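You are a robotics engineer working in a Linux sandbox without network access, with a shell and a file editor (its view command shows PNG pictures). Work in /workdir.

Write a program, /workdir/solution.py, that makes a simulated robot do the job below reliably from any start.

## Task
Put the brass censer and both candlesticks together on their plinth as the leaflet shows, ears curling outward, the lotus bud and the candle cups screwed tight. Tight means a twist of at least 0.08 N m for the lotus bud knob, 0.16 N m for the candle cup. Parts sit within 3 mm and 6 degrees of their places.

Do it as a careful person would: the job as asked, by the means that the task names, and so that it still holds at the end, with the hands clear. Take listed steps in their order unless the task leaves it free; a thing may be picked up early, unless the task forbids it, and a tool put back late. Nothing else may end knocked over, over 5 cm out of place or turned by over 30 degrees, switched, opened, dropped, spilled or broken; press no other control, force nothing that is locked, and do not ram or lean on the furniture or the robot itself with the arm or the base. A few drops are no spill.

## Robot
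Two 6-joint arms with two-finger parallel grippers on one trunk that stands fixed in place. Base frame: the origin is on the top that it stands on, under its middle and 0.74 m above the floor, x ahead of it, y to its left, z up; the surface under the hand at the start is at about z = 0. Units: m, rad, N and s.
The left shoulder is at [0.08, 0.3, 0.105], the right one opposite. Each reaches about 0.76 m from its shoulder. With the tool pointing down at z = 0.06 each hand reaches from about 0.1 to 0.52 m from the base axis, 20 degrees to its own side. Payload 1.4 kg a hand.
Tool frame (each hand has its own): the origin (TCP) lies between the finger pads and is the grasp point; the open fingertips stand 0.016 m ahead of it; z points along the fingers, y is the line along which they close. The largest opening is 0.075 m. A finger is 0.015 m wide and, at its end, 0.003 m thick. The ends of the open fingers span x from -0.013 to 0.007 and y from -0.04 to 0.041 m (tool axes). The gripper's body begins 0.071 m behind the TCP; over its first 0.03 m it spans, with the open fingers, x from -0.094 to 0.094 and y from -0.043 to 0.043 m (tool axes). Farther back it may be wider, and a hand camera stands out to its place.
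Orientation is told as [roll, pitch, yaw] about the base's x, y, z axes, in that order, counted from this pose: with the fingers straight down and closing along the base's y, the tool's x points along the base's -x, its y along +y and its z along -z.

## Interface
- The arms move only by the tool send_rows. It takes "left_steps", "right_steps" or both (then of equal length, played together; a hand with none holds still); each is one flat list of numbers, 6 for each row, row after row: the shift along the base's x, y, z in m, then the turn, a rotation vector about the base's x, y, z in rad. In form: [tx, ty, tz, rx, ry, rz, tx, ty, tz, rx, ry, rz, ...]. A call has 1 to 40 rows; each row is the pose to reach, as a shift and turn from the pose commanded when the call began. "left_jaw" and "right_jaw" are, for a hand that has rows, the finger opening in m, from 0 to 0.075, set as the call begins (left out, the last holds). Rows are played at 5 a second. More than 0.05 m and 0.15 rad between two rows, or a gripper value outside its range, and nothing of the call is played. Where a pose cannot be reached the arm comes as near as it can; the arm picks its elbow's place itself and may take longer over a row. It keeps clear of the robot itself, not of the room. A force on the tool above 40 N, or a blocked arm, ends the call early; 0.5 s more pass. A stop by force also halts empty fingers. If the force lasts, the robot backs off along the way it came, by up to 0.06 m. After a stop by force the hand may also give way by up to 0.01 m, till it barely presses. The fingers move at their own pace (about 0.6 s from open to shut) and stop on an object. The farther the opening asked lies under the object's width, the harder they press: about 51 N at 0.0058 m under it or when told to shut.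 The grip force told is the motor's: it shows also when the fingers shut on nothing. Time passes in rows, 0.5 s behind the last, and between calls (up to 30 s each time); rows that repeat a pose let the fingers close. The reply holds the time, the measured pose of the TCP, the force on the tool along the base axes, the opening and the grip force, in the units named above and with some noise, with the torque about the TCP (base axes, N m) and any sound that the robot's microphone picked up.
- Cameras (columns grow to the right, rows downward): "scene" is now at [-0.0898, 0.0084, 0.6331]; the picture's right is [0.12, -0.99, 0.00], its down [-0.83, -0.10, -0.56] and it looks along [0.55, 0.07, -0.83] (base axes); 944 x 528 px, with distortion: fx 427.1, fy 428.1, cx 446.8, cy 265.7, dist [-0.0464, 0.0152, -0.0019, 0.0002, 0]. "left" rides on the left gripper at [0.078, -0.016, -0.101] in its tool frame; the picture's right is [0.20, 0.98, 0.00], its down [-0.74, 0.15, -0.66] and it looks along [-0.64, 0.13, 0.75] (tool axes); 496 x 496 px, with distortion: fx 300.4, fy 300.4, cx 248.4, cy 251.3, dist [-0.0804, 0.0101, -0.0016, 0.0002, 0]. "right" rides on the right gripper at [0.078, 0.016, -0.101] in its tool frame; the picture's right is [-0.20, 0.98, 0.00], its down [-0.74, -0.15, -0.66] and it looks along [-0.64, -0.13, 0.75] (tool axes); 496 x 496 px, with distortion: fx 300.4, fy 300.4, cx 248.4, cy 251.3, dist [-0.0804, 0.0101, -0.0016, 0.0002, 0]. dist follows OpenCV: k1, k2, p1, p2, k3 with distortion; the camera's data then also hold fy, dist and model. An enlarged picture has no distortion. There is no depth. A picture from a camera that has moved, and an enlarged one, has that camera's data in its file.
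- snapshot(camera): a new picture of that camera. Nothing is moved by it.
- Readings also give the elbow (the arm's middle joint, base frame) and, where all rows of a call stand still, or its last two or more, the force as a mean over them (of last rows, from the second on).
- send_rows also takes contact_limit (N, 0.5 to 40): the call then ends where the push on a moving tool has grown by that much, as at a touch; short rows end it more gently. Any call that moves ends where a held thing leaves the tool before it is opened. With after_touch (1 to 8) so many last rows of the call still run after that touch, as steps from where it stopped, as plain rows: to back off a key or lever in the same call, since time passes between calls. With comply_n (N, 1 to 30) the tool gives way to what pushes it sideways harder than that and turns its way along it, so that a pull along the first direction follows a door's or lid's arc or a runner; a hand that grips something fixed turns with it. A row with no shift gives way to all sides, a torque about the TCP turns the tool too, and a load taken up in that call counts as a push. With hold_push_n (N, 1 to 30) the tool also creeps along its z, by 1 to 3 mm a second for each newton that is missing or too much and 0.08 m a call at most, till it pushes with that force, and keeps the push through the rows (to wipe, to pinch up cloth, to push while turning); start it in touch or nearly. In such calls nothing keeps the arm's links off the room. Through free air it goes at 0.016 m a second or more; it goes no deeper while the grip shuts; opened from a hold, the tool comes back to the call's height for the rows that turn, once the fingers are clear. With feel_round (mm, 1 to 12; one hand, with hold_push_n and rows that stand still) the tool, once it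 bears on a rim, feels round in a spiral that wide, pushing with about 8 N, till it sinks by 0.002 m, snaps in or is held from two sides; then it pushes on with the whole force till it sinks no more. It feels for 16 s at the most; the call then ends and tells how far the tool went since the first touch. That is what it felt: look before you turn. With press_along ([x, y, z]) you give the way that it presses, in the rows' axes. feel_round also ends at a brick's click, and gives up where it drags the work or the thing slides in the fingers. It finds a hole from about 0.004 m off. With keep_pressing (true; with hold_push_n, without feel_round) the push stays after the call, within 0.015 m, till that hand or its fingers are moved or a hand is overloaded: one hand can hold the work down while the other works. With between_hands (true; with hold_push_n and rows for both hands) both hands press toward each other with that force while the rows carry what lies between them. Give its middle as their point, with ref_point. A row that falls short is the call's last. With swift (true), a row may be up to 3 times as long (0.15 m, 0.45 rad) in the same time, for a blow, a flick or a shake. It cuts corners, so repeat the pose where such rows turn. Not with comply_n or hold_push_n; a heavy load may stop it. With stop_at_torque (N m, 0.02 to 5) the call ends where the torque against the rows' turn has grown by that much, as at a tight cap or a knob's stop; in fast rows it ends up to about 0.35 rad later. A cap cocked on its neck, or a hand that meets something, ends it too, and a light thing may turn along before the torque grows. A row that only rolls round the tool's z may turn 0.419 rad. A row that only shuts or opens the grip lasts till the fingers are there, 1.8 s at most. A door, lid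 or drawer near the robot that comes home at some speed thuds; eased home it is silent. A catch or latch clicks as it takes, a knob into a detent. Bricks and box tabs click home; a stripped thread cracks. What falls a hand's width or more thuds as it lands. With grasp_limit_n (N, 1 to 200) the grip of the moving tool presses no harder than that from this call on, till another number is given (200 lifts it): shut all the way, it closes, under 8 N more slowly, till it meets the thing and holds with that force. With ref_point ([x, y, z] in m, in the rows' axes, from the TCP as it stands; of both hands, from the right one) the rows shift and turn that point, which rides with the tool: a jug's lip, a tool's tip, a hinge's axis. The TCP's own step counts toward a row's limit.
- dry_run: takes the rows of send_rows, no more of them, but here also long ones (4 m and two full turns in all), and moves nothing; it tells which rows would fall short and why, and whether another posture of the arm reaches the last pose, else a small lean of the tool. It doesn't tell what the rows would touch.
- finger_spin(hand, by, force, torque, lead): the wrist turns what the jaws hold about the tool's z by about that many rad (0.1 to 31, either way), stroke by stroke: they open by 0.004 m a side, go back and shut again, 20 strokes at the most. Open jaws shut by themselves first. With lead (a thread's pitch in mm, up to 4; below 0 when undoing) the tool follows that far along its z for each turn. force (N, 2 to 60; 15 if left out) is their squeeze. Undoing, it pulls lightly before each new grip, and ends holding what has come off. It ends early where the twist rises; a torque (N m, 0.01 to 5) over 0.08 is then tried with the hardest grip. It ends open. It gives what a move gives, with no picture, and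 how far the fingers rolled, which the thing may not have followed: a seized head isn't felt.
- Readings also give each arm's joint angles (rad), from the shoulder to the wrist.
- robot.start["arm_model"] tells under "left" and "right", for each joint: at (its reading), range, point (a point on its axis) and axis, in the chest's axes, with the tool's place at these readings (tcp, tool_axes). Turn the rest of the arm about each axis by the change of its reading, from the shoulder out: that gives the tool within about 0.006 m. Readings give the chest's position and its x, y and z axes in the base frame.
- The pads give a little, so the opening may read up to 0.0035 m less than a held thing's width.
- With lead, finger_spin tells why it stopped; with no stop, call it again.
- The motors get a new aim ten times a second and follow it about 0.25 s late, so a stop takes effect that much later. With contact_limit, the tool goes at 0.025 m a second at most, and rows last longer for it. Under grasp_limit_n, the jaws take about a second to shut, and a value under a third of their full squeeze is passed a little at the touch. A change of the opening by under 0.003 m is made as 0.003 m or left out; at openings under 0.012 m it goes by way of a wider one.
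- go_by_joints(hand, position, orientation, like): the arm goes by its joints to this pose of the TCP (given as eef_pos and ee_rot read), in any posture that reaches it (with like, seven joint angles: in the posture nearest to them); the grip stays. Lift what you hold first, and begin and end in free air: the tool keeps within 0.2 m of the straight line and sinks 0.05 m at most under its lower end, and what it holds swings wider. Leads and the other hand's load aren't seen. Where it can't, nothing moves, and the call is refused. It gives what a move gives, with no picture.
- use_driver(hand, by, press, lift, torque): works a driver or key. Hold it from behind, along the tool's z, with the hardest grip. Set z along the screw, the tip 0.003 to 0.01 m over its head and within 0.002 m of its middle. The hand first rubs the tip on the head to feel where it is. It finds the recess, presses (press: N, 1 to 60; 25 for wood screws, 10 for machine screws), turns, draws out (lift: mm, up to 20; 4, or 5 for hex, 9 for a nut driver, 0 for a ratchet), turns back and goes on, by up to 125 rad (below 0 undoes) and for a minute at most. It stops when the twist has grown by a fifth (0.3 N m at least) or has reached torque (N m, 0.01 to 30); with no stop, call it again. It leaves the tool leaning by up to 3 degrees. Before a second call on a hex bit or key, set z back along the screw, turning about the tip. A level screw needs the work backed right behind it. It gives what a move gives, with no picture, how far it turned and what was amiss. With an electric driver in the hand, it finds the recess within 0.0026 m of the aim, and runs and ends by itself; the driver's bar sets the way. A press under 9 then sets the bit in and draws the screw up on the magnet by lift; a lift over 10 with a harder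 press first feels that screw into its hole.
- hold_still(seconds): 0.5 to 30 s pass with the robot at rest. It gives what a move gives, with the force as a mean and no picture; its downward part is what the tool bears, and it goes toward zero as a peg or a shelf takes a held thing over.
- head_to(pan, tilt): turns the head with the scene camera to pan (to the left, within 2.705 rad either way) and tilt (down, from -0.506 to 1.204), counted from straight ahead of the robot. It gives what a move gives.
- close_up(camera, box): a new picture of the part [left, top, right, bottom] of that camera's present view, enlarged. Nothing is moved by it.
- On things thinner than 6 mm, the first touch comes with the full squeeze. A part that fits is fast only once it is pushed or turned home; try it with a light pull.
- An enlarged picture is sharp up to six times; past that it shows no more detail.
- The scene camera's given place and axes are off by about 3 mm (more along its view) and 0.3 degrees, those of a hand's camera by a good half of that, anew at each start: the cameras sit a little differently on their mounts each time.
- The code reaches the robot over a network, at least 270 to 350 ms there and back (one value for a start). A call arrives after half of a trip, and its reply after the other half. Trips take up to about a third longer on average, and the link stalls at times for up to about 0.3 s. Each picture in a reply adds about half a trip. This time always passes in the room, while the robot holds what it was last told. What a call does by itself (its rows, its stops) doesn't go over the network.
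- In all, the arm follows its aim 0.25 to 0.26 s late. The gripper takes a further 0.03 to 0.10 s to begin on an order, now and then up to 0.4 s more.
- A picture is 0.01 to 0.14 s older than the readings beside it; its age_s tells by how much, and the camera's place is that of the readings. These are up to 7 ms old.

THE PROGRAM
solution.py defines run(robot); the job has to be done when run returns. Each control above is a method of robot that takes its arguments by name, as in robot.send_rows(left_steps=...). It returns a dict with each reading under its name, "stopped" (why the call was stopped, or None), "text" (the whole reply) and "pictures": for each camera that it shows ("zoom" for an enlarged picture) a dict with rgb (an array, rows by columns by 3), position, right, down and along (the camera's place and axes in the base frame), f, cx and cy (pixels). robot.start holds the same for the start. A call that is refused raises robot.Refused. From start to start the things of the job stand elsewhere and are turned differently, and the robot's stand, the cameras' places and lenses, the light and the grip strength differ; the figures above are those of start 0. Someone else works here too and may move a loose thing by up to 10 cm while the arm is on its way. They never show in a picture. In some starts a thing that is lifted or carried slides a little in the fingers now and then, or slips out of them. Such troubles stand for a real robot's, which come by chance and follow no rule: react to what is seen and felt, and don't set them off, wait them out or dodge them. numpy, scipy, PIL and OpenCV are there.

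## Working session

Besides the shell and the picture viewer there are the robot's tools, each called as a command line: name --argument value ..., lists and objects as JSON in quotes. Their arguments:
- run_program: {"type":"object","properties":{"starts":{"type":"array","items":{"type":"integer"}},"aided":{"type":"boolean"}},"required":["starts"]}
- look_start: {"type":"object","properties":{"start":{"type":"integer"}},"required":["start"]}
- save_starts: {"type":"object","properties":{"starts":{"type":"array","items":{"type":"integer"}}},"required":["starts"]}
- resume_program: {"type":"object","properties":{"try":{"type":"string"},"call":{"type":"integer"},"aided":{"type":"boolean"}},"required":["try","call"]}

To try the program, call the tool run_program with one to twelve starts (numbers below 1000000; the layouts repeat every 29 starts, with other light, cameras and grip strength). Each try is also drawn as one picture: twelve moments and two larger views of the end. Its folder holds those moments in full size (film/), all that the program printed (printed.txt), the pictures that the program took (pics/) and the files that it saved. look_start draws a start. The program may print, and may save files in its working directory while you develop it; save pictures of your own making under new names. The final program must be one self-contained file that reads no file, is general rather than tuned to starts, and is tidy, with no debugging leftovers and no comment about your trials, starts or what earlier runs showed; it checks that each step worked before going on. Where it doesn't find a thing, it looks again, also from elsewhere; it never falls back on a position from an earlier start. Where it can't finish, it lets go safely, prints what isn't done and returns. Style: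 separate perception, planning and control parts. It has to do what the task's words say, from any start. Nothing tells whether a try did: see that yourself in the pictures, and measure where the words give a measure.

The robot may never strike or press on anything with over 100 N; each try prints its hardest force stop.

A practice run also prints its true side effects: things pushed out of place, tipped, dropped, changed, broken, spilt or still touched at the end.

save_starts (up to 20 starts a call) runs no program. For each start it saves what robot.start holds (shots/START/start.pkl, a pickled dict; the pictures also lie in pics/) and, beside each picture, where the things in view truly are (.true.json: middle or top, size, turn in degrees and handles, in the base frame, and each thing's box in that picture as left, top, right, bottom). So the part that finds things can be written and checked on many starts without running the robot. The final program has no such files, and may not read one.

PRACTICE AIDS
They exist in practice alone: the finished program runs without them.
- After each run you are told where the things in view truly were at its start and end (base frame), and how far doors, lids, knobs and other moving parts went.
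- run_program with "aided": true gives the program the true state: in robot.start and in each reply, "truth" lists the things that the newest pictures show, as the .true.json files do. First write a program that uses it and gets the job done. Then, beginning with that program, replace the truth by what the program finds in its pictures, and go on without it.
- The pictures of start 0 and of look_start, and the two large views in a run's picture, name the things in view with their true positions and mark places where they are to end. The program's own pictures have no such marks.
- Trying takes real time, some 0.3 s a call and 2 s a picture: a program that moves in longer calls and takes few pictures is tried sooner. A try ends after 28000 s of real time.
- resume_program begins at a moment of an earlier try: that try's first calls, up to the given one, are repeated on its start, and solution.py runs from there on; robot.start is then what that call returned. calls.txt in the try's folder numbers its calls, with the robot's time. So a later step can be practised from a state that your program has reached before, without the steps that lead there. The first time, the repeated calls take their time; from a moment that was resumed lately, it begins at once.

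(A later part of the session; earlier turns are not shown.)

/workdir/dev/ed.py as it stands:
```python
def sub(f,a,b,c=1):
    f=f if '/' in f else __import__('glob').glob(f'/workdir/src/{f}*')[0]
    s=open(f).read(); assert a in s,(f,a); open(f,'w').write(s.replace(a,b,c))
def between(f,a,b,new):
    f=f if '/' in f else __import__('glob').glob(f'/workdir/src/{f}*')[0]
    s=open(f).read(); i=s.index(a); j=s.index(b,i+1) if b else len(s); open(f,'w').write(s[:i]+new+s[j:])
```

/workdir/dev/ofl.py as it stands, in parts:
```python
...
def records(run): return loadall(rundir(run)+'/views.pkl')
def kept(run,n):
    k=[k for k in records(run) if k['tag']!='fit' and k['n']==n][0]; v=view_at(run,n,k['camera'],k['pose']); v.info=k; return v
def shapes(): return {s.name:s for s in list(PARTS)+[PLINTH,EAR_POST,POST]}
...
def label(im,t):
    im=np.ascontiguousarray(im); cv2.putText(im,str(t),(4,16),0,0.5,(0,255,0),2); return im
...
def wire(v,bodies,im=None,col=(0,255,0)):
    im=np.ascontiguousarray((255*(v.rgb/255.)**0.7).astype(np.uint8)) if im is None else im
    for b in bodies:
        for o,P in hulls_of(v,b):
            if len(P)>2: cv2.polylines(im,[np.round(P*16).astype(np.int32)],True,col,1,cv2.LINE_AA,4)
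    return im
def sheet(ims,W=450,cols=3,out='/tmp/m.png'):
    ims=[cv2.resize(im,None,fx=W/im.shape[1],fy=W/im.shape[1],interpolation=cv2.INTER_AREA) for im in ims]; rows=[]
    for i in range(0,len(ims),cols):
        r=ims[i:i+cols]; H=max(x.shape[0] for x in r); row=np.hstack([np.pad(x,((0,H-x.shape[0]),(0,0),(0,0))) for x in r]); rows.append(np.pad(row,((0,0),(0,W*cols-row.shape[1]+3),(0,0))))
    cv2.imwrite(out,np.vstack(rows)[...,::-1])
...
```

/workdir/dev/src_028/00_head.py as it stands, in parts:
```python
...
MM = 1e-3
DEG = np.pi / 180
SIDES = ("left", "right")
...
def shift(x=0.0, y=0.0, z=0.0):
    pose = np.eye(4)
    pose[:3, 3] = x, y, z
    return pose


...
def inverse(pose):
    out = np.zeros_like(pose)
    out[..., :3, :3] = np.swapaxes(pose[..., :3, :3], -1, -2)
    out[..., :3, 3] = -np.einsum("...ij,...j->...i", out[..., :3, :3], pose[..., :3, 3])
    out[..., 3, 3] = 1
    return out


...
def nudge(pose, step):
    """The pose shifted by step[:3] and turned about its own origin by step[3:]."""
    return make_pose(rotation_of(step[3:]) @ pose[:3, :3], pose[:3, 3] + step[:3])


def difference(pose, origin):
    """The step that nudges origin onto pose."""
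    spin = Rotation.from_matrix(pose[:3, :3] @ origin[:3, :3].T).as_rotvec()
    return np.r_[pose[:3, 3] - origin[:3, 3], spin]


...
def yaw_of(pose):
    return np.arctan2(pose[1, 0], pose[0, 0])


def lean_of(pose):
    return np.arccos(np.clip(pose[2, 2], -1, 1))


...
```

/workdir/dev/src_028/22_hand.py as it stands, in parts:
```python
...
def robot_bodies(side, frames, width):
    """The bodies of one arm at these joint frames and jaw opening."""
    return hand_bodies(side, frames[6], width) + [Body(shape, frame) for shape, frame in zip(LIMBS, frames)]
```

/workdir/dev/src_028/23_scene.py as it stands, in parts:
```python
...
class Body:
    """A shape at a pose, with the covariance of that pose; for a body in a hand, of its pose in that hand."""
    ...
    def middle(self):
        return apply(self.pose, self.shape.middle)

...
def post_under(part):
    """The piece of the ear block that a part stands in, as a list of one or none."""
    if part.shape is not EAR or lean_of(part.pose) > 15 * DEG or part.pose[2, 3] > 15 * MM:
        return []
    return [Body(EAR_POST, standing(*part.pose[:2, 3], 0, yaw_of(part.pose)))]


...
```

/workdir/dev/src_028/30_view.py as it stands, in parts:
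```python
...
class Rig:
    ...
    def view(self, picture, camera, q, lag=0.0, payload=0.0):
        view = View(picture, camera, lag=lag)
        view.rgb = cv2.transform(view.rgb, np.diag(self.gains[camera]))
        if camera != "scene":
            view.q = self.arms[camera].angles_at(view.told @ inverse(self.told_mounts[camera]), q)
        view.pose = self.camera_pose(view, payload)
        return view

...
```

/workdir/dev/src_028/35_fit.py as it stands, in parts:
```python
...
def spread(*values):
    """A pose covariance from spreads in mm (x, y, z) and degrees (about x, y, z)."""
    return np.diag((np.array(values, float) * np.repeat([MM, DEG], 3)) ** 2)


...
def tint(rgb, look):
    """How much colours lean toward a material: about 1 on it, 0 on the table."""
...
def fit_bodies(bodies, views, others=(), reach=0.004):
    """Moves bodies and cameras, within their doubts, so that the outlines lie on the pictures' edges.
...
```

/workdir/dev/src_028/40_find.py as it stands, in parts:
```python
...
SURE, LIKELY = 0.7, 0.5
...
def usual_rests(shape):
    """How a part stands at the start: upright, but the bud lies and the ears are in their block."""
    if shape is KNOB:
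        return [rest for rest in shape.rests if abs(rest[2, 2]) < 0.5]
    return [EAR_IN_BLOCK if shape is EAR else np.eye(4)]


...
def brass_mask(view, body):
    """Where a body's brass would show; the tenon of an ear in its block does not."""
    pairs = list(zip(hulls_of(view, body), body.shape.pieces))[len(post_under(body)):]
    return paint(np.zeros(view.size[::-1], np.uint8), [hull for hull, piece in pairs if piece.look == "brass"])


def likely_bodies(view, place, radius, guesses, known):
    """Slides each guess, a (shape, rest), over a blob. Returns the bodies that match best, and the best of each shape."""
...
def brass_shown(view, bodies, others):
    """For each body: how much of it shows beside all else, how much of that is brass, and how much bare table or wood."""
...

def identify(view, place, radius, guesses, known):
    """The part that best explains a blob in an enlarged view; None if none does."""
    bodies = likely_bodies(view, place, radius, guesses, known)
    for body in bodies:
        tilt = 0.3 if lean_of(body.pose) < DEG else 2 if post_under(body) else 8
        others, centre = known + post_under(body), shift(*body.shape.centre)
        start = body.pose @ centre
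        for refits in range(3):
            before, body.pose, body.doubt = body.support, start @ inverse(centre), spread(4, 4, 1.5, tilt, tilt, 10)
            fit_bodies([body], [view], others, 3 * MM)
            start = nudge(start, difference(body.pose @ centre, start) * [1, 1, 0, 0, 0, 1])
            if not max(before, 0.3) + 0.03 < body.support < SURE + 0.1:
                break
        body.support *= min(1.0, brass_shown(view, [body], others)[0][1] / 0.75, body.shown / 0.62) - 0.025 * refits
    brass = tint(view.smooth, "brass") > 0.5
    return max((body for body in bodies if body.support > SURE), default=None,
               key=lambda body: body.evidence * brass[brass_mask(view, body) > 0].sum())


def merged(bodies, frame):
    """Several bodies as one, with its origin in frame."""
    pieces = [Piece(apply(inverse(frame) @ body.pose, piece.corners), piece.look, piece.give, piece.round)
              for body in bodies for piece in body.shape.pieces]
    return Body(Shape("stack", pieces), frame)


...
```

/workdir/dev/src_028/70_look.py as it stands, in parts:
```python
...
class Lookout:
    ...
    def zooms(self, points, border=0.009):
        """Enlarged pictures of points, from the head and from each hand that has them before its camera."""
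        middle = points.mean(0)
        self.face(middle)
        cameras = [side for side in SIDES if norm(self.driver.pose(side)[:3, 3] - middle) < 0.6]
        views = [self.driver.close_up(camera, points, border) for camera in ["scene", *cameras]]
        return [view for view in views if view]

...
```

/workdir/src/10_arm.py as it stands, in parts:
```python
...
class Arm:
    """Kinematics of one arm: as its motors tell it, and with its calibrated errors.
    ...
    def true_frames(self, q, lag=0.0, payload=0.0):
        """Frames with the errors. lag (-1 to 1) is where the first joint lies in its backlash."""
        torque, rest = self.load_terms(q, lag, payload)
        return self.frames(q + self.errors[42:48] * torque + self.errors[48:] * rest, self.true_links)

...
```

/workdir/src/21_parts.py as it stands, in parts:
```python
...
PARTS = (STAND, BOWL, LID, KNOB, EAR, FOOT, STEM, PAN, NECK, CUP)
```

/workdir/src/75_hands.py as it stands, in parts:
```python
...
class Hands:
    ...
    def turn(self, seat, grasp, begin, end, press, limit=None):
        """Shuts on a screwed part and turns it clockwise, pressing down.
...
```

```bash
cd /workdir && cat src/70_look.py
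```

```text
# =============================================================================
# Control: keeping an eye on things
# =============================================================================

class Lookout:
    """Takes pictures and keeps the scene up to date from them.

    puzzles are where brass was seen but no part made out. unseen weighs the places to be searched.
    """

    TOUR = ((0.35, 0.41, 0.23, -0.55, 0.75, -0.3), (0.41, 0.36, 0.24, -0.75, 0.63, 0.65),
            (0.3, 0.33, 0.22, -0.44, 0.78, -0.35), (0.35, 0.29, 0.25, -0.91, 0.78, -0.35),
            (0.36, 0.27, 0.21, -0.48, 0.36, -0.27), (0.37, 0.25, 0.26, -0.35, 0.49, 0.53),
            (0.3, 0.16, 0.22, -0.9, 0.55, 0.24), (0.24, 0.08, 0.21, -0.54, 0.68, -0.71),
            (0.26, 0.06, 0.23, -0.09, 0.73, 0.16), (0.4, 0.02, 0.21, -0.44, 0.52, 0.18),
            (0.42, 0.13, 0.26, 0.23, 0.6, -0.38), (0.36, 0.17, 0.21, 0.1, 0.48, 0.24))
    HEAD_TOUR = (0.4, 0.75), (-0.4, 0.75), (0, 0.6), (0, 0.95)
    HEAD_SEARCH = (0, 1.05), (0.9, 1.0), (-0.9, 1.0)
    LOOKS = 18
    PLACES = np.array([place for place in level_grid((-0.01, 0.64), (-0.81, 0.82), 0.03, 0.03).reshape(-1, 3)
                       if 0.1 < np.hypot(place[0] - 0.06, abs(place[1]) - 0.3) < 0.6 and norm(place) > 0.1])

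    def __init__(self, driver, scene, mover, rng):
        self.driver, self.scene, self.mover, self.rng = driver, scene, mover, rng
        self.puzzles, self.unseen = [], np.ones(len(self.PLACES))

    def blockers(self, without=()):
        bodies = self.scene.things() + self.mover.bodies("left") + self.mover.bodies("right")
        return [body for body in bodies if body not in without]

    # --- Getting to know the robot and the table

    def survey(self):
        """Calibrates the arms and cameras, and finds all things."""
        views = self.calibrate()
        leaflet = find_leaflet(self.driver.rig.landmarks, self.rng)
        self.scene.fixtures += [leaflet] if leaflet else []
        self.search()
        if not self.scene.plinth.part:
            raise Trouble("the plinth is nowhere to be seen")
        self.level(views)
        self.measure_plinth(self.scene.plinth.part)
        self.scene.note_table()

    def calibrate(self):
        """Takes overlapping pictures with all cameras and adjusts the rig to them; returns the views."""
        driver, views = self.driver, []
        for side, arm in driver.arms.items():
            place = driver.pose(side)[:2, 3]
            driver.swing(side, [arm.backward(tool_pose([*place, *way[:1]], 0, way[1])) for way in ((0.165, 0.15), (0.23, 0.6))])
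            driver.relax(side)
            self.mover.travel(side, parked(arm))
        views += [driver.turn_head(*direction) for direction in self.HEAD_TOUR]
        views.append(driver.close_up("scene", np.array([[0.55, 0.25, 0.1], [0.55, -0.25, 0.1]]), 0.05))
        for side, arm in driver.arms.items():
            for x, y, z, heading, tilt, roll in self.TOUR:
                tool = tool_pose([x, y * arm.sign, z], heading * arm.sign, tilt) @ turn(2, roll * arm.sign)
                self.mover.travel(side, arm.backward(tool))
                views.append(driver.snapshot(side))
            self.mover.travel(side, parked(arm))
        fitting = driver.rig.calibrate(views)
        log("cal", fitting)  #D
        if np.median(fitting) < 15:
            raise Trouble("the pictures show too little to calibrate the arms")
        return views

    def level(self, views):
        """Lays the calibrated frame's z = 0 on the table, as the standing parts show it from several sides."""
        points, spreads, masks = [], [], [past_fingers(view) for view in views]
        for part in [part for part in self.scene.loose if lean_of(part.pose) < DEG]:
            seeing = [view for view, mask in zip(views, masks) if view.inside(pixels := view.pixels(part.box)).all()
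                      and mask[tuple(pixels.astype(int).T[::-1])].all()]
            seeing = [views[0]] + sorted(seeing, key=lambda view: -view.scale_at(part.middle))[:4]
            probe = Body(part.shape, part.pose, spread(4, 4, 5, 0.3, 0.3, 3))
            fit_bodies([probe], seeing, self.scene.things([part]), reach=6 * MM)
            if probe.support > SURE - 0.1:
                points.append(probe.pose[:3, 3])
                spreads.append(np.hypot(probe.doubt[2, 2] ** 0.5, 0.4 * MM))
        change = table_plane(np.reshape(points, (-1, 3)), np.array(spreads))
        log("level", mm(difference(change, np.eye(4))), "rest", (apply(change, np.reshape(points, (-1, 3)))[:, 2] / MM).round(1), (np.array(spreads) / MM).round(1))  #D
        self.driver.rig.move_frame(change)
        eye = self.driver.wide_view("scene").eye
        for body in self.scene.things():
            height, ray = body.pose[2, 3] * (lean_of(body.pose) > DEG), apply(change, body.pose[:3, 3]) - eye
            body.pose = make_pose(body.pose[:3, :3], eye + ray * (height - eye[2]) / ray[2])

    def measure_plinth(self, plinth):
        self.face(plinth.middle, 150)
        views = [self.driver.close_up("scene", apply(plinth.pose, [[x, 0, PLINTH_TOP]]), 0.085) for x in (-0.125, 0, 0.125)]
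        plinth.pose, plinth.doubt = standing(*plinth.pose[:2, 3], 0, yaw_of(plinth.pose)), spread(5, 5, 0.15, 0.03, 0.03, 2)
        self.fit([plinth], [view for view in views if view], [self.scene.plinth.part], 9 * MM, "plinth")
        plinth.pose = standing(*plinth.pose[:2, 3], 0, yaw_of(plinth.pose))

    # --- Finding things

    def search(self):
        """Looks until all is found: from the head, and then with an arm posed to show what was hidden."""
        boards = [body for body in self.scene.fixtures if body.shape.look == "paper"]
        self.unseen[:] = ~hidden(self.driver.wide_view("scene").eye, self.PLACES, boards)
        for side in SIDES:
            self.mover.park(side)
        for attempt in range(self.LOOKS):
            if self.scene.plinth.part and not self.scene.missing():
                break
            if attempt < len(self.HEAD_SEARCH):
                self.scan(self.driver.turn_head(*self.HEAD_SEARCH[attempt]))
            elif attempt == len(self.HEAD_SEARCH):
                self.check_seats()
            else:
                with contextlib.suppress(Trouble):
                    self.look_from_elsewhere()

    def look_from_elsewhere(self):
        driver, lookouts = self.driver, {}
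        for side, arm in driver.arms.items():
            own = (self.PLACES[:, 1] * arm.sign > -0.05) & (self.unseen > 0.02 * self.unseen.max())
            if own.any():
                lookouts[side] = best_lookout(arm, driver.wide_view(side), driver.rig.mounts[side],
                                              driver.wide_view("scene").eye, self.PLACES[own], self.unseen[own],
                                              self.scene, self.rng)
        side = max(lookouts, key=lambda side: lookouts[side][0])
        log("  lookout", side, round(lookouts[side][0], 1), "of", self.unseen.sum().round(1), lookouts[side][2].round(2))  #D
        self.mover.park(OTHER[side])
        self.mover.travel(side, lookouts[side][1], WIDE_OPEN)
        self.review(side, lookouts[side][2], 200)

    def review(self, side, point, border=130):
        """Looks around a point from the head and from a hand. Returns whether anything has changed."""
        view = self.face(point, border) or self.driver.snapshot("scene")
        return self.scan(view) | self.scan(self.driver.snapshot(side))

    def scan(self, view):
        """Forgets the parts that a wide view shows to be gone, and notes new ones. Returns whether there were any."""
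        scene = self.scene
        if not scene.plinth.part:
            scene.plinth.part = find_plinth(view, self.blockers())
        before = [part for part in scene.things() if part.shape.holds]
        shares = dict(zip(before, brass_shown(view, before, self.blockers(before))))
        log("  scan", view.camera, [(p.shape.name[-4:], round(float(a), 2), round(float(b), 2), round(float(c), 2)) for p, (a, b, c) in shares.items() if a > 0.3 and b < 0.75])  #D
        keep("scan", view, bodies=[(b.shape.name, b.pose) for b in scene.things()], qs=dict(self.driver.q))  #D
        for part, (shown, _, bare) in shares.items():
            if shown > 0.35 and bare > 0.5 and self.is_gone(part, view):
                scene.forget(part)
        if scene.missing():
            self.unseen[well_seen(view, self.PLACES, self.blockers(scene.things()))] *= 0.15
            self.unseen[well_seen(view, self.PLACES, self.blockers())] *= 0.3
        tried = [] if scene.missing() else list(self.puzzles)
        while blobs := [(place, radius) for place, radius in brass_blobs(view, self.blockers())
                        if all(norm(place - other) > 0.012 for other in tried)]:
            tried.append(blobs[0][0])
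            part = self.examine(view.camera, *blobs[0])
            if not part:
                self.note_puzzle(blobs[0][0])
                continue
            scene.loose.append(part)
            if scene.shortage(part.shape) < 0:
                twins = [twin for twin in scene.loose if twin.shape is part.shape]
                unseen = [twin for twin in twins if twin in shares and shares[twin][0] <= 0.35]
                for twin in unseen or [min(twins, key=lambda twin: twin.support)]:
                    scene.forget(twin)
        return set(before) != {part for part in scene.things() if part.shape.holds}

    def is_gone(self, part, view):
        """Whether a closer look bears out that there is bare ground where a part stood."""
        if view.camera != "scene" and not well_seen(view, part.middle[None], [])[0]:
            return False
        zoom = self.driver.close_up(view.camera, part.box)
        return zoom is not None and brass_shown(zoom, [part], self.blockers([part]))[0][2] > 0.45

    def note_puzzle(self, place):
        if all(norm(place - other) > 0.02 for other in self.puzzles):
            self.unseen[norm(self.PLACES - place) < 0.04] += 3
        self.puzzles.append(place)

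    def examine(self, camera, place, radius):
        """The part that a patch of brass is: standing as usual, or else a missing one that has fallen."""
        view, known, plinth = self.driver.close_up(camera, place[None], radius + 0.035), self.blockers(), self.scene.plinth.part
        if view is None:
            return None
        part = identify(view, place, radius, [(shape, rest) for shape in PARTS for rest in usual_rests(shape)], known)
        if not part and self.scene.table is not None:
            on_plinth = plinth.shape.distance(apply(inverse(plinth.pose), place[None]))[0] < 0.01
            part = identify(view, place, radius, [(shape, shift(z=height) @ rest) for shape in self.scene.missing()
                                                  for rest in shape.rests for height in (0, PLINTH_TOP)[:1 + on_plinth]], known)
        log("  blob", camera, place.round(3), round(radius, 3), part and (part.shape.name, part.pose[:3, 3].round(4), round(part.support, 2), round(lean_of(part.pose) / DEG)))  #D
        keep("blob", view, place=place, radius=radius, bodies=[(b.shape.name, b.pose) for b in self.scene.things()], qs=dict(self.driver.q), post=[(part.shape.name, part.pose)] if part else [])  #D
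        return part

    def check_plinth(self):
        """Finds the plinth anew; if it has been moved, all that is on it goes along."""
        known = self.scene.plinth.part
        found = find_plinth(self.face(known.middle, 150) or self.driver.snapshot("scene"), self.blockers([known]))
        if found:
            offset = inverse(known.pose) @ found.pose
            found.pose = found.pose @ turn(2, np.pi * (offset[0, 0] < 0))
            self.measure_plinth(found)
            if found.support > LIKELY and norm(difference(found.pose, known.pose) * [1, 1, 0, 0, 0, 0.15]) > 3 * MM:
                self.scene.carry(self.scene.plinth, found.pose @ inverse(known.pose))

    def check_seats(self):
        """Looks whether missing parts are in or on their seats."""
        for seat in self.scene.seats if self.scene.table is not None else ():
            if not seat.part and seat.base.part and self.scene.shortage(seat.shape) > 0:
                heights = {0.0, seat.thread, min(seat.entry, 0.02)}
                parts = [Body(seat.shape, seat.raised(height), spread(3, 3, 1.5, 4, 4, 4)) for height in heights]
                views = self.zooms(np.concatenate([part.box for part in parts]))
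                for part in parts:
                    self.fit([part], views, tag="seat")
                part = max(parts, key=lambda part: part.support)
                if part.support > SURE and brass_shown(views[0], [part], [])[0][1] > 0.7:
                    self.settle(seat, part)

    def settle(self, seat, part):
        """Notes a part as seated if it is, and else as loose."""
        self.scene.forget(part)
        self.scene.fill(seat if seat.base and seat.takes(part) else Seat(part.shape), part)

    # --- Measuring things

    def face(self, point, border=70):
        """Turns the head to a point unless that is well in view; returns the new view, if any."""
        view = self.driver.wide_view("scene")
        if view.inside(view.pixels(point), border):
            return None
        way = point - view.eye
        return self.driver.turn_head(np.arctan2(way[1], way[0]), min(1.2, np.arctan2(-way[2], norm(way[:2]))))

    def zooms(self, points, border=0.009):
        """Enlarged pictures of points, from the head and from each hand that has them before its camera."""
        middle = points.mean(0)
        self.face(middle)
        cameras = [side for side in SIDES if norm(self.driver.pose(side)[:3, 3] - middle) < 0.6]
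        views = [self.driver.close_up(camera, points, border) for camera in ["scene", *cameras]]
        return [view for view in views if view]

    def watch(self, seat, part, side, tools):
        """Poses the idle arm to show a part at its seat from the side, clear of the other at all its tool poses."""
        driver, idle, arm = self.driver, OTHER[side], self.driver.arms[side]
        busy = [robot_bodies(side, arm.frames(q, arm.true_links), driver.width(side))
                for q in [*arm.solve(np.array(tools)), driver.q[side]] if np.isfinite(q).all()]
        guide, members = self.guide(seat)
        posture = best_watch(driver.arms[idle], driver.wide_view(idle), driver.rig.mounts[idle], driver.width(idle),
                             [part, guide], self.scene.things([seat.part, *members]),
                             apply(tools[0], driver.rig.mounts[side][:3, 3]), busy, self.scene.floor(), self.rng)
        log("  watch", idle, None if posture is None else (driver.arms[idle].forward(posture)[:3, 3] - seat.pose[:3, 3]).round(2))  #D
        if posture is not None:
            with contextlib.suppress(Trouble):
                self.mover.travel(idle, posture)

    def fit(self, bodies, views, without=(), reach=4 * MM, tag=""):
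        prior = [(b.shape if b.shape.name == "stack" else b.shape.name, b.pose, b.doubt) for b in bodies]  #D
        fitted = fit_bodies(bodies, views, self.blockers([*bodies, *without]), reach)
        log_fit(self, tag, bodies, views, fitted, prior, without, reach)  #D
        return fitted

    def locate(self, part):
        """Measures a loose part, and with it the hand that is about to take it."""
        upright = lean_of(part.pose) < 1.5 * DEG and abs(part.pose[2, 3]) < 3 * MM
        tilt = 0.2 if upright else 2 if part.shape is EAR else 5
        views, known, middle, fits = self.zooms(part.box), part.pose, shift(*part.middle), []
        for yaw in (0, -7, 7, -14, 14, -21, 21) + (180, 173, 187) * len(post_under(part)):
            part.pose = middle @ turn(2, yaw * DEG) @ inverse(middle) @ known
            part.doubt = spread(3, 3, 0.5 if upright else 1.2, tilt, tilt, 4)
            fitted = self.fit([part], views, reach=9 * MM, tag="locate")
            fits.append((part.support + 0.02 * (not yaw), part.pose, fitted))
            if part.support > SURE + 0.1 or (upright and not part.shape.period):
                break
        part.support, part.pose, views = max(fits, key=lambda fit: fit[0])
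        if part.support < LIKELY:
            self.scene.forget(part)
            raise Trouble(f"the {part.shape.name} is not where it was")
        self.driver.adopt(views)
        if norm(difference(part.pose, known)[3:]) > 60 * DEG:
            raise Trouble(f"the {part.shape.name} stands the other way round")

    def guide(self, seat):
        """What a seat is on, as one body with its origin at the seat's mouth, and the parts that this is made of."""
        on_plinth = seat.base is self.scene.plinth
        parts = [seat.base.part] if on_plinth else [p for p in self.scene.stack(seat.base) if p is not seat.part]
        guide = merged(parts, seat.raised(seat.entry))
        guide.doubt = spread(0.6, 0.6, 0.15, 0.03, 0.03, 0.15) if on_plinth else spread(1, 1, 0.2, 0.1, 0.1, 1)
        return guide, parts

    def around(self, seat):
        """Points around the mouth of a seat; on the plinth they take in an end of it."""
        length, width = {STAND: (0.175, 0.05), FOOT: (0.05, 0.05)}.get(seat.shape, (0.03, 0.03))
        return apply(seat.raised(seat.entry - 0.02), [(x, y, 0) for x in (-length, length) for y in (-width, width)])

    def sight_grip(self, seat, border):
        """Finds the gripped part in new pictures: as before, unless they clearly show it to have slid or swung."""
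        grip = self.scene.grip
        part, tool = grip.part, self.driver.pose(grip.side)
        part.pose = tool @ grip.pose
        views = self.zooms(np.r_[part.box, self.around(seat)] if seat else part.box, border)
        self.mover.check(grip.side)
        guide, members = self.guide(seat) if seat else (None, [])
        cover = Cover(part.shape, views, self.blockers([part]))

        def sight(body):
            bodies = [body] + ([copy.copy(guide)] if seat else [])
            return Sighting(bodies, self.fit(bodies, views, [part] + members, tag="grip"), cover, part.pose)

        first = sight(as_before(grip, tool))
        if first.sure:
            return first, False
        best = max(map(sight, as_slid(grip, tool, cover)), key=lambda sighting: sighting.merit * sighting.clear)
        slid = best.clear and best.merit > first.merit + 0.1 * first.outline + 2
        log("   doubt", [(round(s.outline), round(float(s.brass), 2), round(float(s.astray), 2)) for s in (first, best)], slid, round(best.moved / MM, 1))  #D
        return (best if slid else first), slid

    def measure_grip(self, seat=None):
        """Measures how the gripped part sits in the hand, and with it the seat that it is near.

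        Away from a seat, pictures that show nothing clear leave it as it was.
        """
        grip = self.scene.grip
        for border in 0.009, 0.035, 0.009:
            sighting, slid = self.sight_grip(seat, border)
            near = sighting.moved < 5 * MM
            if sighting.clear or (seat and sighting.possible):
                self.driver.adopt(sighting.views)
                grip.part.pose = sighting.part.pose
                grip.pose = inverse(self.driver.pose(grip.side)) @ grip.part.pose
                self.driver.load_point[grip.side] = apply(grip.pose, grip.part.shape.centre)
                if slid or sighting.outline > grip.anchored_by:
                    grip.anchor, grip.anchored_by = (grip.pose, sighting.outline) if near else (None, 0)
                for guide in sighting.guides:
                    self.note_guide(seat, guide)
            if sighting.possible and near:
                return
        if seat and not sighting.possible:
            raise Trouble(f"the {grip.part.shape.name} cannot be made out in the hand")

    def block_hangs(self, grip):
        """Whether the tenon of a lifted ear is seen to be still in wood."""
        tenon = Body(TENON, self.driver.pose(grip.side) @ grip.pose)
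        hands = [body for body in self.blockers() if body.shape.look == "robot"]
        shares = np.array([brass_shown(view, [tenon], hands)[0] for view in self.zooms(tenon.box)])
        log("  tenon", shares.round(2).tolist())  #D
        return shares[:, 0] @ shares[:, 2] > 0.6 * max(shares[:, 0].sum(), 0.3)

    def sight_offered(self, side):
        """The gripped part as the other hand sees it."""
        part = self.scene.grip.part
        probe = Body(part.shape, part.pose, spread(1.5, 1.5, 1.5, 0.5, 0.5, 0.5))
        view = self.driver.close_up(side, part.box, 0.009)
        views = self.fit([probe], [view] if view else [], [part], 6 * MM, "offered")
        if probe.support < LIKELY:
            raise Trouble(f"the {side} hand does not see the {part.shape.name}")
        self.driver.adopt(views)
        return probe

    def note_guide(self, seat, guide):
        """Shifts and turns what a seat is on to where it was seen."""
        if guide.support < LIKELY - 0.15:
            raise Trouble(f"the {seat.base.shape.name} is not where it was")
        mouth = seat.raised(seat.entry)
        self.scene.carry(seat.base, standing(*guide.pose[:2, 3], mouth[2, 3], yaw_of(guide.pose)) @ inverse(mouth))

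    def inspect(self, seat):
        """Measures how a part sits in its seat: as it should, unless another pose fits the pictures clearly better."""
        part = seat.part
        guide, members = self.guide(seat)
        views = self.zooms(np.r_[part.box, self.around(seat)])
        tilt = 0.2 if seat.base is self.scene.plinth else 1.0
        tries = []
        for doubt in spread(1, 1, 1.5 if seat.twist else 0.3, tilt, tilt, 2), spread(2, 2, 2, 2, 2, 3):
            bodies = [Body(part.shape, part.pose, doubt), copy.copy(guide)]
            tries.append((bodies, self.fit(bodies, views, [part] + members, tag="inspect")))
        (probe, guide), views = max(tries, key=lambda fit: fit[0][0].support + 0.04 * (fit is tries[0]))
        if probe.support < LIKELY + 0.03:
            self.scene.forget(part)
            raise Trouble(f"the {part.shape.name} is not seen in its seat")
        self.note_guide(seat, guide)
        self.driver.adopt(views)
        part.pose = probe.pose
        log("  SEAT", part.shape.name, (np.array(seat.error(part)) / [MM, MM, DEG]).round(1), round(lean_of(part.pose) / DEG, 1))  #D
        self.settle(seat, part)
        if not seat.part:
            raise Trouble(f"the {part.shape.name} does not sit right")
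```

```bash
cd /workdir && cat src/21_parts.py && sed -n 55,93p src/20_shapes.py
```

```text
def rounded_board(length, width, bottom, top, radius, count):
    """A board with rounded edges, in count pieces along x."""
    layers = ((0, 2, 1), (2, 0, 1), (2, 2, 0), (0.85, 0.85, 0.42))
    corners = np.concatenate([block(length - a * radius, width - b * radius, (bottom + c * radius, top - c * radius))[0].corners
                              for a, b, c in layers])
    cuts = np.linspace(-length / 2, length / 2, count + 1) * MM
    return [Piece(np.c_[np.clip(corners[:, 0], *span), corners[:, 1:]], "wood") for span in zip(cuts, cuts[1:])]


PLINTH_TOP = 20.5 * MM
RING_OFFSET = 131.7 * MM
SOCKET_OFFSET = 52.5 * MM
PITCH = 1 * MM

PLINTH = Shape("plinth", rounded_board(360, 110, 8, 20.5, 2.3, 7) + block(334, 70, (20.5, 25), "wood", None), np.pi)
STAND = Shape("censer stand",
              block(80, 56, (0, 7.5)) + block(66.8, 44.6, (7.5, 12.5))
              + lathe([(20.4, 12.5), (13.3, 22), (12, 28), (13.9, 36), (22, 43), (22, 45)]) + block(23.8, 13.4, (45, 55)),
              np.pi, 0.37, [Hold((0, 0, 44), 44, 13)])
BOWL = Shape("censer bowl",
             block(37, 31, (0, 10))
             + lathe([(21, 10), (27.1, 15), (35.8, 20), (42.4, 31), (43.5, 38), (42.6, 47), (35.4, 58), (25, 65)], give=0.02)
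             + lathe([(27.9, 65), (27.9, 75)]) + block((43, 61.4), 15.7, (28, 51.5)) + block((-61.4, -43), 15.7, (28, 51.5)),
             np.pi, 0.55, [Hold((0, 0, 70), 55.8, 3.5)])
LID = Shape("censer lid",
            lathe([(23, 0), (23, 7), (28.5, 7), (28.5, 15)])
            + lathe([(28.5, 15), (24.6, 20.4), (19.3, 26.4), (14.9, 30.3), (10, 32)], give=0.02)
            + lathe([(10, 32), (10, 35), (3, 35), (3, 42), (2, 43)]),
            0, 0.15, [Hold((0, 0, 13), 57, 4)])
KNOB = Shape("lotus bud",
             lathe([(10.5, 0), (10.5, 3), (7, 6), (7, 9)])
             + lathe([(7, 9), (11.4, 14), (12, 19), (10.2, 27), (5, 35), (0.9, 40)], give=0.04),
             0, 0.05, [Hold((0, 0, 18), 24, 8)])
EAR = Shape("censer ear",
            block(9.5, 8, (0, 23.5)) + disc(20.2, 75.8, 9.5, 8)
            + bar([(-4.8, 23.5, 4.8, 23.5), (-3, 36, 8.2, 37), (-5, 52, 7.6, 51), (-3.6, 63, 9.7, 59),
                   (0.3, 72.5, 12.4, 64), (7, 79.2, 15, 65.9), (14.5, 84, 18, 67.5)], 7.6),
            2 * np.pi, 0.06,
            [Hold((2.4, 0, 36), 8, 7, 180), Hold((2, 0, 55), 8, 9, 180, 0.2), Hold((20, 0, 75.5), 10, 8, 180, 1.0),
             Hold((2, 0, 38), 12.5, 5, 180, 1.5, True), Hold((1.5, 0, 49), 13, 6, 180, 1.7, True),
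             Hold((1.5, 0, 49), 13, 2.5, 180, 4.0, True), Hold((0, 0, 12), 8, 6, 180, 1.0),
             Hold((0, 0, 15), 9.5, 2.5, 180, 2.4, True)])
FOOT = Shape("candlestick foot",
             lathe([(29.2, 0), (29.2, 6.2), (11.4, 24.5), (11.4, 35.7)])
             + lathe([(3, 35.7), (3, 147), (2, 148)], "steel"),
             0, 0.27, [Hold((0, 0, z), 6, 12) for z in (70, 100, 125)] + [Hold((0, 0, 30), 23, 4, cost=0.5)])
STEM = Shape("fluted stem",
             lathe([(13.5, 0), (13.5, 3), (10.2, 5.8)])
             + lathe([(10.2, 5.8), (16.5, 12), (17.8, 18), (17.4, 24), (14.6, 31), (9.4, 40.8)], give=0.03)
             + lathe([(9.4, 40.8), (9.4, 44.4), (12, 47), (12, 50)]),
             0, 0.16, [Hold((0, 0, 48.5), 24, 9), Hold((0, 0, 20), 35.6, 7, cost=0.6)])
PAN = Shape("drip pan", lathe([(12, 0), (40, 3.3), (40, 5), (11.5, 5), (11.5, 16)]),
            0, 0.15, [Hold((0, 0, 11), 23, 4)])
NECK = Shape("plain neck",
             lathe([(12.5, 0), (12.5, 3), (8.5, 6), (8.5, 16), (11.5, 19), (8.5, 22), (8.5, 32), (12.5, 35), (12.5, 38)]),
             0, 0.08, [Hold((0, 0, 36.5), 25, 13), Hold((0, 0, 21), 24, 7, cost=0.6)])
CUP = Shape("candle cup", lathe([(11.5, 0), (11.5, 3), (9, 5), (9, 8.5), (13.5, 13.5), (13.7, 28), (17, 32), (17, 34)]),
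            0, 0.08, [Hold((0, 0, 33), 34, 12), Hold((0, 0, 26), 33, 7, cost=0.6)])
TENON = Shape("tenon", block(8, 6.5, (3, 18)))
EAR_POST = Shape("ear block", block(56, 32, (0, 5), "wood") + block(25, 24, (5, 26), "wood"), np.pi)
POST = Shape("camera post", lathe([(66, 0), (66, 34)], "robot", None, 12)
             + block((-76, 41), 82, (30, 700), "robot", None))
PARTS = (STAND, BOWL, LID, KNOB, EAR, FOOT, STEM, PAN, NECK, CUP)



    period is the turn about z after which it looks the same; 0 if it is round.
    """

    def __init__(self, name, pieces, period=0.0, mass=0.0, holds=(), gap=6 * MM):
        self.name, self.pieces, self.period, self.mass, self.holds, self.gap = name, pieces, period, mass, holds, gap
        self.corners = np.concatenate([piece.corners for piece in pieces])
        self.low, self.high = self.corners.min(0), self.corners.max(0)
        self.middle = (self.low + self.high) / 2
        self.radius = norm(self.corners - self.middle).max()
        self.box = np.array(list(itertools.product(*zip(self.low, self.high))))
        self.look = pieces[0].look

    def centre(self):
        """About where its weight acts."""
        return np.average([piece.corners.mean(0) for piece in self.pieces], 0,
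                          [ConvexHull(piece.corners).volume for piece in self.pieces])

    def rests(self):
        """The different poses in which it can lie on a level top, its centre over the origin."""
        arms = self.corners - self.centre
        rocking = rotation_of([0.02, 0.03, 0.01]) @ np.array(list(itertools.product((-1, 1), repeat=3))).T * 1.5 * DEG
        downs = []
        for down in sorted(ConvexHull(self.corners).equations[:, :3], key=lambda normal: normal[2]):
            twins = down * [[1, 1, 1], [-1, -1, 1] if self.period == np.pi else [1, 1, 1]]
            known = any(abs(other[2] - down[2]) < 0.1 if self.period == 0 else (twins @ other).max() > 0.95
                        for other in downs)
            if not known and (arms @ unit(down + rocking.T).T).max(0).min() > (arms @ down).max() - 0.01 * MM:
                downs.append(down)
        return [make_pose(Rotation.align_vectors([-UP], [down])[0].as_matrix(), UP * (arms @ down).max())
                @ shift(*-self.centre) for down in downs]

    def turned(self, rest, step):
        """A rest turned about the vertical in steps, through all the ways in which it looks different."""
        span = self.period if abs(rest[2, 2]) > 0.999 else 2 * np.pi
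        return turn(2, np.arange(0, max(span - 1e-6, 1e-6), step)) @ rest
```

```bash
cd /workdir && cat > /tmp/e.py <<'EOF'
exec(open('/workdir/dev/ed.py').read())
between('40','def identify(','def merged(','''def settle_on(view, body, known):
    """Fits a guess at a resting part to a view; its support also tells whether it lies on brass and in the open."""
    tilt = 0.3 if lean_of(body.pose) < DEG else 2 if post_under(body) else 8
    others, centre = known + post_under(body), shift(*body.shape.centre)
    start = body.pose @ centre
    for refits in range(3):
        before, body.pose, body.doubt = body.support, start @ inverse(centre), spread(4, 4, 1.5, tilt, tilt, 10)
        fit_bodies([body], [view], others, 3 * MM)
        start = nudge(start, difference(body.pose @ centre, start) * [1, 1, 0, 0, 0, 1])
        if not max(before, 0.3) + 0.03 < body.support < SURE + 0.1:
            break
    body.support *= min(1.0, brass_shown(view, [body], others)[0][1] / 0.75, body.shown / 0.62) - 0.025 * refits
    return body


def spun(body, angle):
    """A body's pose turned about the vertical through its middle."""
    return shift(*body.middle) @ turn(2, angle) @ shift(*-body.middle) @ body.pose


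def identify(view, place, radius, guesses, known):
    """The part that best explains a blob in an enlarged view; None if none does."""
    bodies = [settle_on(view, body, known) for body in likely_bodies(view, place, radius, guesses, known)]
    best = max(bodies, key=lambda body: body.support, default=None)
    if best and best.shape.period and LIKELY < best.support < SURE + 0.1:
        bodies += [settle_on(view, Body(best.shape, spun(best, yaw * DEG)), known) for yaw in (-10, -5, 5, 10)]
    brass = tint(view.smooth, "brass") > 0.5
    return max((body for body in bodies if body.support > SURE), default=None,
               key=lambda body: body.evidence * brass[brass_mask(view, body) > 0].sum())


''')
sub('70','''        views, known, middle, fits = self.zooms(part.box), part.pose, shift(*part.middle), []
''','''        views, known, fits = self.zooms(part.box), copy.copy(part), []
''')
sub('70','part.pose = middle @ turn(2, yaw * DEG) @ inverse(middle) @ known','part.pose = spun(known, yaw * DEG)')
sub('70','difference(part.pose, known)[3:]','difference(part.pose, known.pose)[3:]')
EOF
python3 /tmp/e.py; grep -n "class Body" -A32 src/20_shapes.py; cat > /tmp/id2.py <<'EOF'
exec(open('/workdir/dev/ofl.py').read())
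S=shapes(); ims=[]
_so=settle_on
def settle_on(*a):
    b=_so(*a); BB.append(b); return b
for a in sys.argv[1:]:
    BB=[]
    run,n=a.split(':'); n=int(n)
    k=[k for k in records(run) if k['tag']=='blob' and k['n']==n][0]
    v=kept(run,n); known=[Body(S[n],p) for n,p in k['bodies'] if n in S]
    arms={s:Arm(s) for s in SIDES}
    for s in SIDES: known+=robot_bodies(s,arms[s].true_frames(k['qs'][s]),0.075)
    b=identify(v,k['place'],k['radius'],[(sh,rest) for sh in PARTS for rest in usual_rests(sh)],known)
    print(run,n,k['place'],[(b.shape.name[-4:],round(yaw_of(b.pose)/DEG),round(float(b.support),2),round(b.shown,2),round(float(b.evidence),4)) for b in BB],[p[0] for p in k['post']],'->',b and round(yaw_of(b.pose)/DEG))
    ims.append(label(wire(v,[b] if b else BB[:1]),n))
sheet(ims,500,3)
EOF
python3 /tmp/id2.py 028_start48:{68,85,88,101,562} 028_start42:105
```

```text
028_start48 68 [0.2265 0.2013 0.02  ] [('bowl', 29, 0.7, np.float64(1.0), 0.0983), ('bowl', 16, 0.66, np.float64(1.0), 0.0733), ('bowl', 163, 0.59, np.float64(1.0), 0.0294), ('tand', 89, 0.24, np.float64(1.0), -0.0923), ('tand', 105, 0.27, np.float64(1.0), -0.0834), (' pan', 2, 0.34, np.float64(1.0), -0.0826), (' ear', -19, 0.38, np.float64(0.8), -0.0233), (' ear', -159, 0.41, np.float64(0.72), -0.0109), (' ear', 90, 0.33, np.float64(0.8), -0.0323), (' lid', 0, 0.39, np.float64(1.0), -0.0444), ('foot', 4, 0.31, np.float64(1.0), -0.0846), ('neck', 0, 0.27, np.float64(1.0), -0.0495), ('stem', 1, 0.25, np.float64(1.0), -0.0702), (' bud', 147, 0.35, np.float64(1.0), -0.0333), (' bud', 84, 0.39, np.float64(1.0), -0.0246), (' bud', -53, 0.35, np.float64(1.0), -0.0311), ('bowl', 19, 0.69, np.float64(1.0), 0.0885), ('bowl', 24, 0.81, np.float64(1.0), 0.1544), ('bowl', 34, 0.64, np.float64(1.0), 0.0614),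 ('bowl', 37, 0.64, np.float64(1.0), 0.0644)] [] -> 24
028_start48 85 [0.2285 0.197  0.02  ] [('tand', 91, 0.25, np.float64(1.0), -0.0876), ('tand', 105, 0.26, np.float64(1.0), -0.0845), ('bowl', 29, 0.64, np.float64(1.0), 0.0629), ('bowl', 15, 0.63, np.float64(1.0), 0.0559), ('bowl', 164, 0.57, np.float64(1.0), 0.0197), (' pan', -2, 0.38, np.float64(1.0), -0.0651), (' ear', -34, 0.34, np.float64(0.8), -0.029), (' ear', 79, 0.33, np.float64(0.8), -0.0304), (' ear', -156, 0.54, np.float64(0.86), 0.0032), (' lid', 0, 0.32, np.float64(1.0), -0.0699), ('stem', 3, 0.32, np.float64(1.0), -0.0511), ('foot', 0, 0.2, np.float64(1.0), -0.1398), (' bud', -78, 0.35, np.float64(1.0), -0.0322), (' bud', 65, 0.32, np.float64(1.0), -0.0289), (' cup', -1, 0.29, np.float64(1.0), -0.0483), ('bowl', 21, 0.67, np.float64(1.0), 0.0791), ('bowl', 24, 0.77, np.float64(1.0), 0.1387), ('bowl', 34, 0.63, np.float64(1.0), 0.0555), ('bowl', 37, 0.6, np.float64(1.0), 0.041)] [] -> 24
028_start48 88 [0.2366 0.2015 0.02  ] [('bowl', 28, 0.68, np.float64(1.0), 0.0991), ('bowl', 16, 0.69, np.float64(1.0), 0.1006), ('bowl', 167, 0.61, np.float64(1.0), 0.0496), ('tand', 106, 0.22, np.float64(1.0), -0.1296), ('tand', 121, 0.24, np.float64(1.0), -0.1157), (' pan', 0, 0.28, np.float64(1.0), -0.1301), (' ear', 106, 0.33, np.float64(0.81), -0.0575), (' ear', 93, 0.33, np.float64(0.81), -0.0542), (' lid', 3, 0.38, np.float64(1.0), -0.0792), ('bowl', 7, 0.6, np.float64(1.0), 0.0415), ('bowl', 12, 0.66, np.float64(1.0), 0.0803), ('bowl', 23, 0.78, np.float64(1.0), 0.1706), ('bowl', 24, 0.85, np.float64(1.0), 0.1943)] [] -> 24
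028_start48 101 [0.2282 0.1962 0.02  ] [('tand', 90, 0.25, np.float64(1.0), -0.1122), ('tand', 107, 0.28, np.float64(1.0), -0.1009), ('bowl', 28, 0.67, np.float64(1.0), 0.1003), ('bowl', 15, 0.64, np.float64(1.0), 0.0822), ('bowl', 166, 0.59, np.float64(1.0), 0.0361), (' pan', 1, 0.36, np.float64(1.0), -0.0928), (' ear', 78, 0.35, np.float64(0.79), -0.0347), (' ear', -36, 0.32, np.float64(0.8), -0.0373), (' ear', -149, 0.46, np.float64(0.73), -0.007), ('foot', -3, 0.24, np.float64(1.0), -0.146), (' lid', 1, 0.31, np.float64(1.0), -0.0889), ('bowl', 20, 0.68, np.float64(1.0), 0.11), ('bowl', 24, 0.8, np.float64(1.0), 0.1897), ('bowl', 32, 0.64, np.float64(1.0), 0.0758), ('bowl', 38, 0.61, np.float64(1.0), 0.0568)] [] -> 24
028_start48 562 [0.2182 0.2041 0.02  ] [('bowl', 27, 0.71, np.float64(0.97), 0.1123), ('bowl', 9, 0.68, np.float64(1.0), 0.0941), ('bowl', 165, 0.58, np.float64(1.0), 0.0427), (' lid', 0, 0.48, np.float64(1.0), -0.019), (' ear', -25, 0.4, np.float64(0.83), -0.0254), (' ear', -24, 0.37, np.float64(0.9), -0.032), ('tand', 93, 0.23, np.float64(1.0), -0.1019), ('tand', 122, 0.28, np.float64(1.0), -0.0864), ('foot', 1, 0.24, np.float64(0.97), -0.1076), (' bud', -21, 0.39, np.float64(1.0), -0.0271), (' bud', -38, 0.4, np.float64(1.0), -0.0244), (' bud', 157, 0.38, np.float64(1.0), -0.0322), (' pan', 1, 0.31, np.float64(1.0), -0.1026), (' cup', 1, 0.24, np.float64(1.0), -0.0743), ('stem', 1, 0.42, np.float64(1.0), -0.0333), ('neck', 1, 0.25, np.float64(1.0), -0.0673), ('bowl', 16, 0.63, np.float64(0.99), 0.064), ('bowl', 24, 0.75, np.float64(0.98), 0.1555), ('bowl', 30, 0.69, np.float64(0.96), 0.0989), ('bowl', 38, 0.7, np.float64(0.95), 0.1105)] ['censer bowl'] -> 24
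028_start42 105 [0.2294 0.2758 0.02  ] [('bowl', 164, 0.67, np.float64(1.0), 0.082), ('bowl', 0, 0.7, np.float64(1.0), 0.0993), ('bowl', 30, 0.62, np.float64(1.0), 0.0542), ('tand', 120, 0.29, np.float64(1.0), -0.0798), ('tand', 105, 0.29, np.float64(1.0), -0.0796), (' pan', 0, 0.33, np.float64(1.0), -0.087), (' bud', -77, 0.5, np.float64(1.0), -0.0067), (' bud', -108, 0.34, np.float64(1.0), -0.0308), (' bud', 142, 0.49, np.float64(1.0), -0.0086), (' lid', 0, 0.49, np.float64(1.0), -0.0144), (' ear', -28, 0.32, np.float64(0.8), -0.0338), (' ear', -22, 0.33, np.float64(0.79), -0.0328), (' ear', 89, 0.34, np.float64(0.79), -0.0309), ('foot', -3, 0.27, np.float64(0.96), -0.0989), ('bowl', -8, 0.84, np.float64(1.0), 0.1728), ('bowl', -8, 0.82, np.float64(1.0), 0.1787), ('bowl', 6, 0.68, np.float64(1.0), 0.0876), ('bowl', 10, 0.65, np.float64(1.0), 0.0702)] [] -> -8
```

```bash
cd /workdir && (OMP_NUM_THREADS=1 python3 /tmp/id3.py 0 > /tmp/id3_0.txt 2>&1 &) ; grep -n "def best_lookout" -A32 src/55_grasp.py src/50_plan.py src/56_planner.py | cut -d- -f3- | cut -c1-160; grep -E "lookout|blob|TROUBLE" runs/028_start48/log.txt | cut -c1-150 | sed -n 12,70p
```

```text
src/56_planner.py:11:def best_lookout(arm, lens, mount, eye, places, weights, scene, rng):
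    """The raised posture in which the head (at eye) and the hand's camera see the most weight of places.

    Returns that weight, the posture, and the middle of what the head sees.
    """
    q = rng.uniform([-2.2, -1.2, 0.8, 0, 0.3, -1.9], [2.2, 0.9, 2.9, 1.45, 2.8, 1.9], (6000, 6))
    tools = arm.forward(q)
    q = q[(abs(tools[:, 2, 3] - scene.floor() - 0.1) < 0.06) & (tools[:, 2, 2] < -0.5) & (tools[:, 0, 3] > 0)]
    q = q[arm.margin(q) > 0.08][:400]
    q = q[clearance(arm, q, WIDE_OPEN, scene.things(), floor=scene.floor()) > 0.025][:150]
    lens, choices = copy.copy(lens), [(0.0, parked(arm), places[weights.argmax()])]
    for angles in q:
        frames = arm.true_frames(angles)
        bodies, lens.pose = robot_bodies(arm.side, frames, WIDE_OPEN), frames[6] @ mount
        by_head = weights * ~hidden(eye, places, bodies, 8 * MM)
        seen = np.maximum(0.7 * by_head, weights * well_seen(lens, places, bodies[3:])).sum()
        choices.append((seen, angles, np.average(places, 0, by_head + 1e-9)))
    return max(choices, key=lambda choice: choice[0])


def best_watch(arm, lens, mount, width, subjects, things, rival, busy, floor, rng):
    """The posture in which an idle hand's camera best shows some bodies; None if none does.

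    It is to look level, and across the sight of the other hand's camera at rival. busy has the
    other arm's bodies in each posture that it is to take; the first is the one to see past.
    """
    point = subjects[0].pose[:3, 3]
    q = rng.uniform([-1.5, -1.0, 0.6, -0.6, 0.3, -1.9], [2.4, 1.3, 2.8, 1.45, 2.8, 1.9], (40000, 6))
    tools = arm.forward(q)
    local, sights = apply(inverse(tools @ mount), point), point - apply(tools, mount[:3, 3])
    merits = (norm(np.cross(unit(sights), unit(point - rival))) * norm(unit(sights)[:, :2])
              / (1 + (norm(sights) / 0.45) ** 4))
    merits *= ((norm(local[:, :2]) < 0.6 * local[:, 2]) & (norm(tools[:, :2, 3] - point[:2]) > 0.13)
[79 120s]   blob scene [ 0.281 -0.414  0.02 ] 0.051 ('censer ear', array([ 0.2574, -0.3835,  0.0053]), 0.84, 3)
[80 120s]   blob scene [0.348 0.184 0.02 ] 0.024 ('candle cup', array([0.3473, 0.1815, 0.    ]), 0.73, 0)
[81 120s]   blob scene [0.595 0.238 0.02 ] 0.028 ('plain neck', array([ 0.5968,  0.2394, -0.0001]), 0.88, 0)
[82 120s]   blob scene [ 0.312 -0.576  0.02 ] 0.016 None
[85 138s]   blob scene [0.229 0.197 0.02 ] 0.06 None
[88 143s]   blob scene [0.237 0.201 0.02 ] 0.092 None
[88 143s]   lookout right 77.8 of 227.6 [ 0.27 -0.63  0.03]
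[92 153s]   blob scene [ 0.314 -0.589  0.02 ] 0.024 ('plain neck', array([ 0.3148, -0.5901,  0.0001]), 0.88, 0)
[93 153s]   blob scene [ 0.148 -0.557  0.02 ] 0.019 ('lotus bud', array([ 0.1406, -0.5518,  0.0105]), 0.77, 84)
[95 153s]   blob right [0.228 0.201 0.02 ] 0.037 None
[95 153s]   lookout left 76.7 of 117.3 [0.3  0.63 0.03]
[101 173s]   blob scene [0.228 0.196 0.02 ] 0.073 None
[102 173s]   lookout left 17.6 of 35.3 [0.12 0.71 0.03]
[105 180s]   blob scene [0.228 0.196 0.02 ] 0.073 None
[106 180s]   lookout right 5.7 of 18.1 [ 0.32 -0.52  0.03]
[112 193s]   lookout left 5.5 of 14.0 [0.35 0.63 0.03]
[118 205s]   blob scene [0.228 0.196 0.02 ] 0.074 None
[119 205s]   lookout right 3.0 of 8.8 [ 0.26 -0.67  0.03]
[125 220s]   lookout left 1.8 of 5.3 [0.2  0.18 0.03]
[131 232s]   blob scene [0.227 0.198 0.02 ] 0.061 None
[132 232s]   blob scene [ 0.289 -0.38   0.02 ] 0.016 None
[133 232s]   lookout right 18.2 of 21.6 [ 0.29 -0.38  0.03]
[139 247s]   lookout right 16.2 of 18.5 [ 0.3  -0.38  0.03]
[142 251s]   lookout right 15.2 of 17.5 [ 0.3  -0.38  0.03]
[145 256s]   lookout right 15.2 of 17.4 [ 0.3  -0.38  0.03]
[150 261s]   blob right [ 0.183 -0.426  0.02 ] 0.032 ('fluted stem', array([ 0.1808, -0.423 ,  0.0004]), 0.78, 0)
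[150 261s]   lookout right 15.2 of 17.4 [ 0.3  -0.38  0.03]
[153 267s]   lookout right 15.2 of 17.4 [ 0.29 -0.38  0.03]
[156 271s]   lookout right 15.2 of 17.4 [ 0.3  -0.38  0.03]
[172 294s]   blob scene [0.226 0.201 0.02 ] 0.061 None
[175 300s]   blob scene [0.229 0.197 0.02 ] 0.061 None
[178 305s]   blob scene [0.236 0.201 0.02 ] 0.091 None
[178 305s]   lookout left 76.8 of 219.6 [0.33 0.62 0.03]
[182 315s]   blob scene [0.227 0.195 0.02 ] 0.075 None
[183 315s]   lookout right 82.1 of 149.3 [ 0.31 -0.61  0.03]
[189 332s]   lookout left 24.6 of 77.8 [0.18 0.49 0.03]
[195 344s]   blob scene [0.229 0.196 0.02 ] 0.066 None
[196 344s]   lookout right 24.3 of 54.3 [ 0.27 -0.58  0.03]
[202 360s]   lookout left 10.4 of 32.3 [0.3  0.57 0.03]
[208 374s]   blob scene [0.227 0.197 0.02 ] 0.071 None
[209 374s]   lookout right 9.9 of 23.3 [ 0.27 -0.4   0.03]
[215 390s]   lookout right 5.9 of 18.0 [ 0.29 -0.38  0.03]
[218 395s]   lookout right 6.1 of 15.5 [ 0.3  -0.38  0.03]
[221 404s]   lookout right 4.4 of 14.6 [ 0.27 -0.41  0.03]
[224 412s]   lookout right 4.2 of 14.3 [ 0.29 -0.38  0.03]
[227 417s]   lookout right 4.2 of 14.2 [ 0.29 -0.38  0.03]
[230 421s]   lookout right 6.3 of 14.2 [ 0.29 -0.38  0.03]
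[233 426s]   lookout left 4.9 of 12.2 [0.19 0.45 0.03]
[239 440s]   blob scene [0.228 0.197 0.02 ] 0.064 None
[240 440s]   lookout right 4.2 of 7.3 [ 0.29 -0.38  0.03]
[247 455s]   blob right [ 0.278 -0.377  0.02 ] 0.02 None
[251 463s]   blob scene [0.228 0.203 0.02 ] 0.061 None
[265 481s]   blob scene [0.227 0.204 0.02 ] 0.061 None
[293 528s]   blob scene [0.229 0.204 0.02 ] 0.067 None
[306 543s]   blob scene [0.229 0.204 0.02 ] 0.067 None
[332 587s]   blob scene [0.229 0.204 0.02 ] 0.067 None
[346 608s]   blob scene [0.23  0.204 0.02 ] 0.067 None
[375 658s]   blob scene [0.226 0.202 0.02 ] 0.061 None
[378 663s]   blob scene [0.229 0.197 0.02 ] 0.061 None
```

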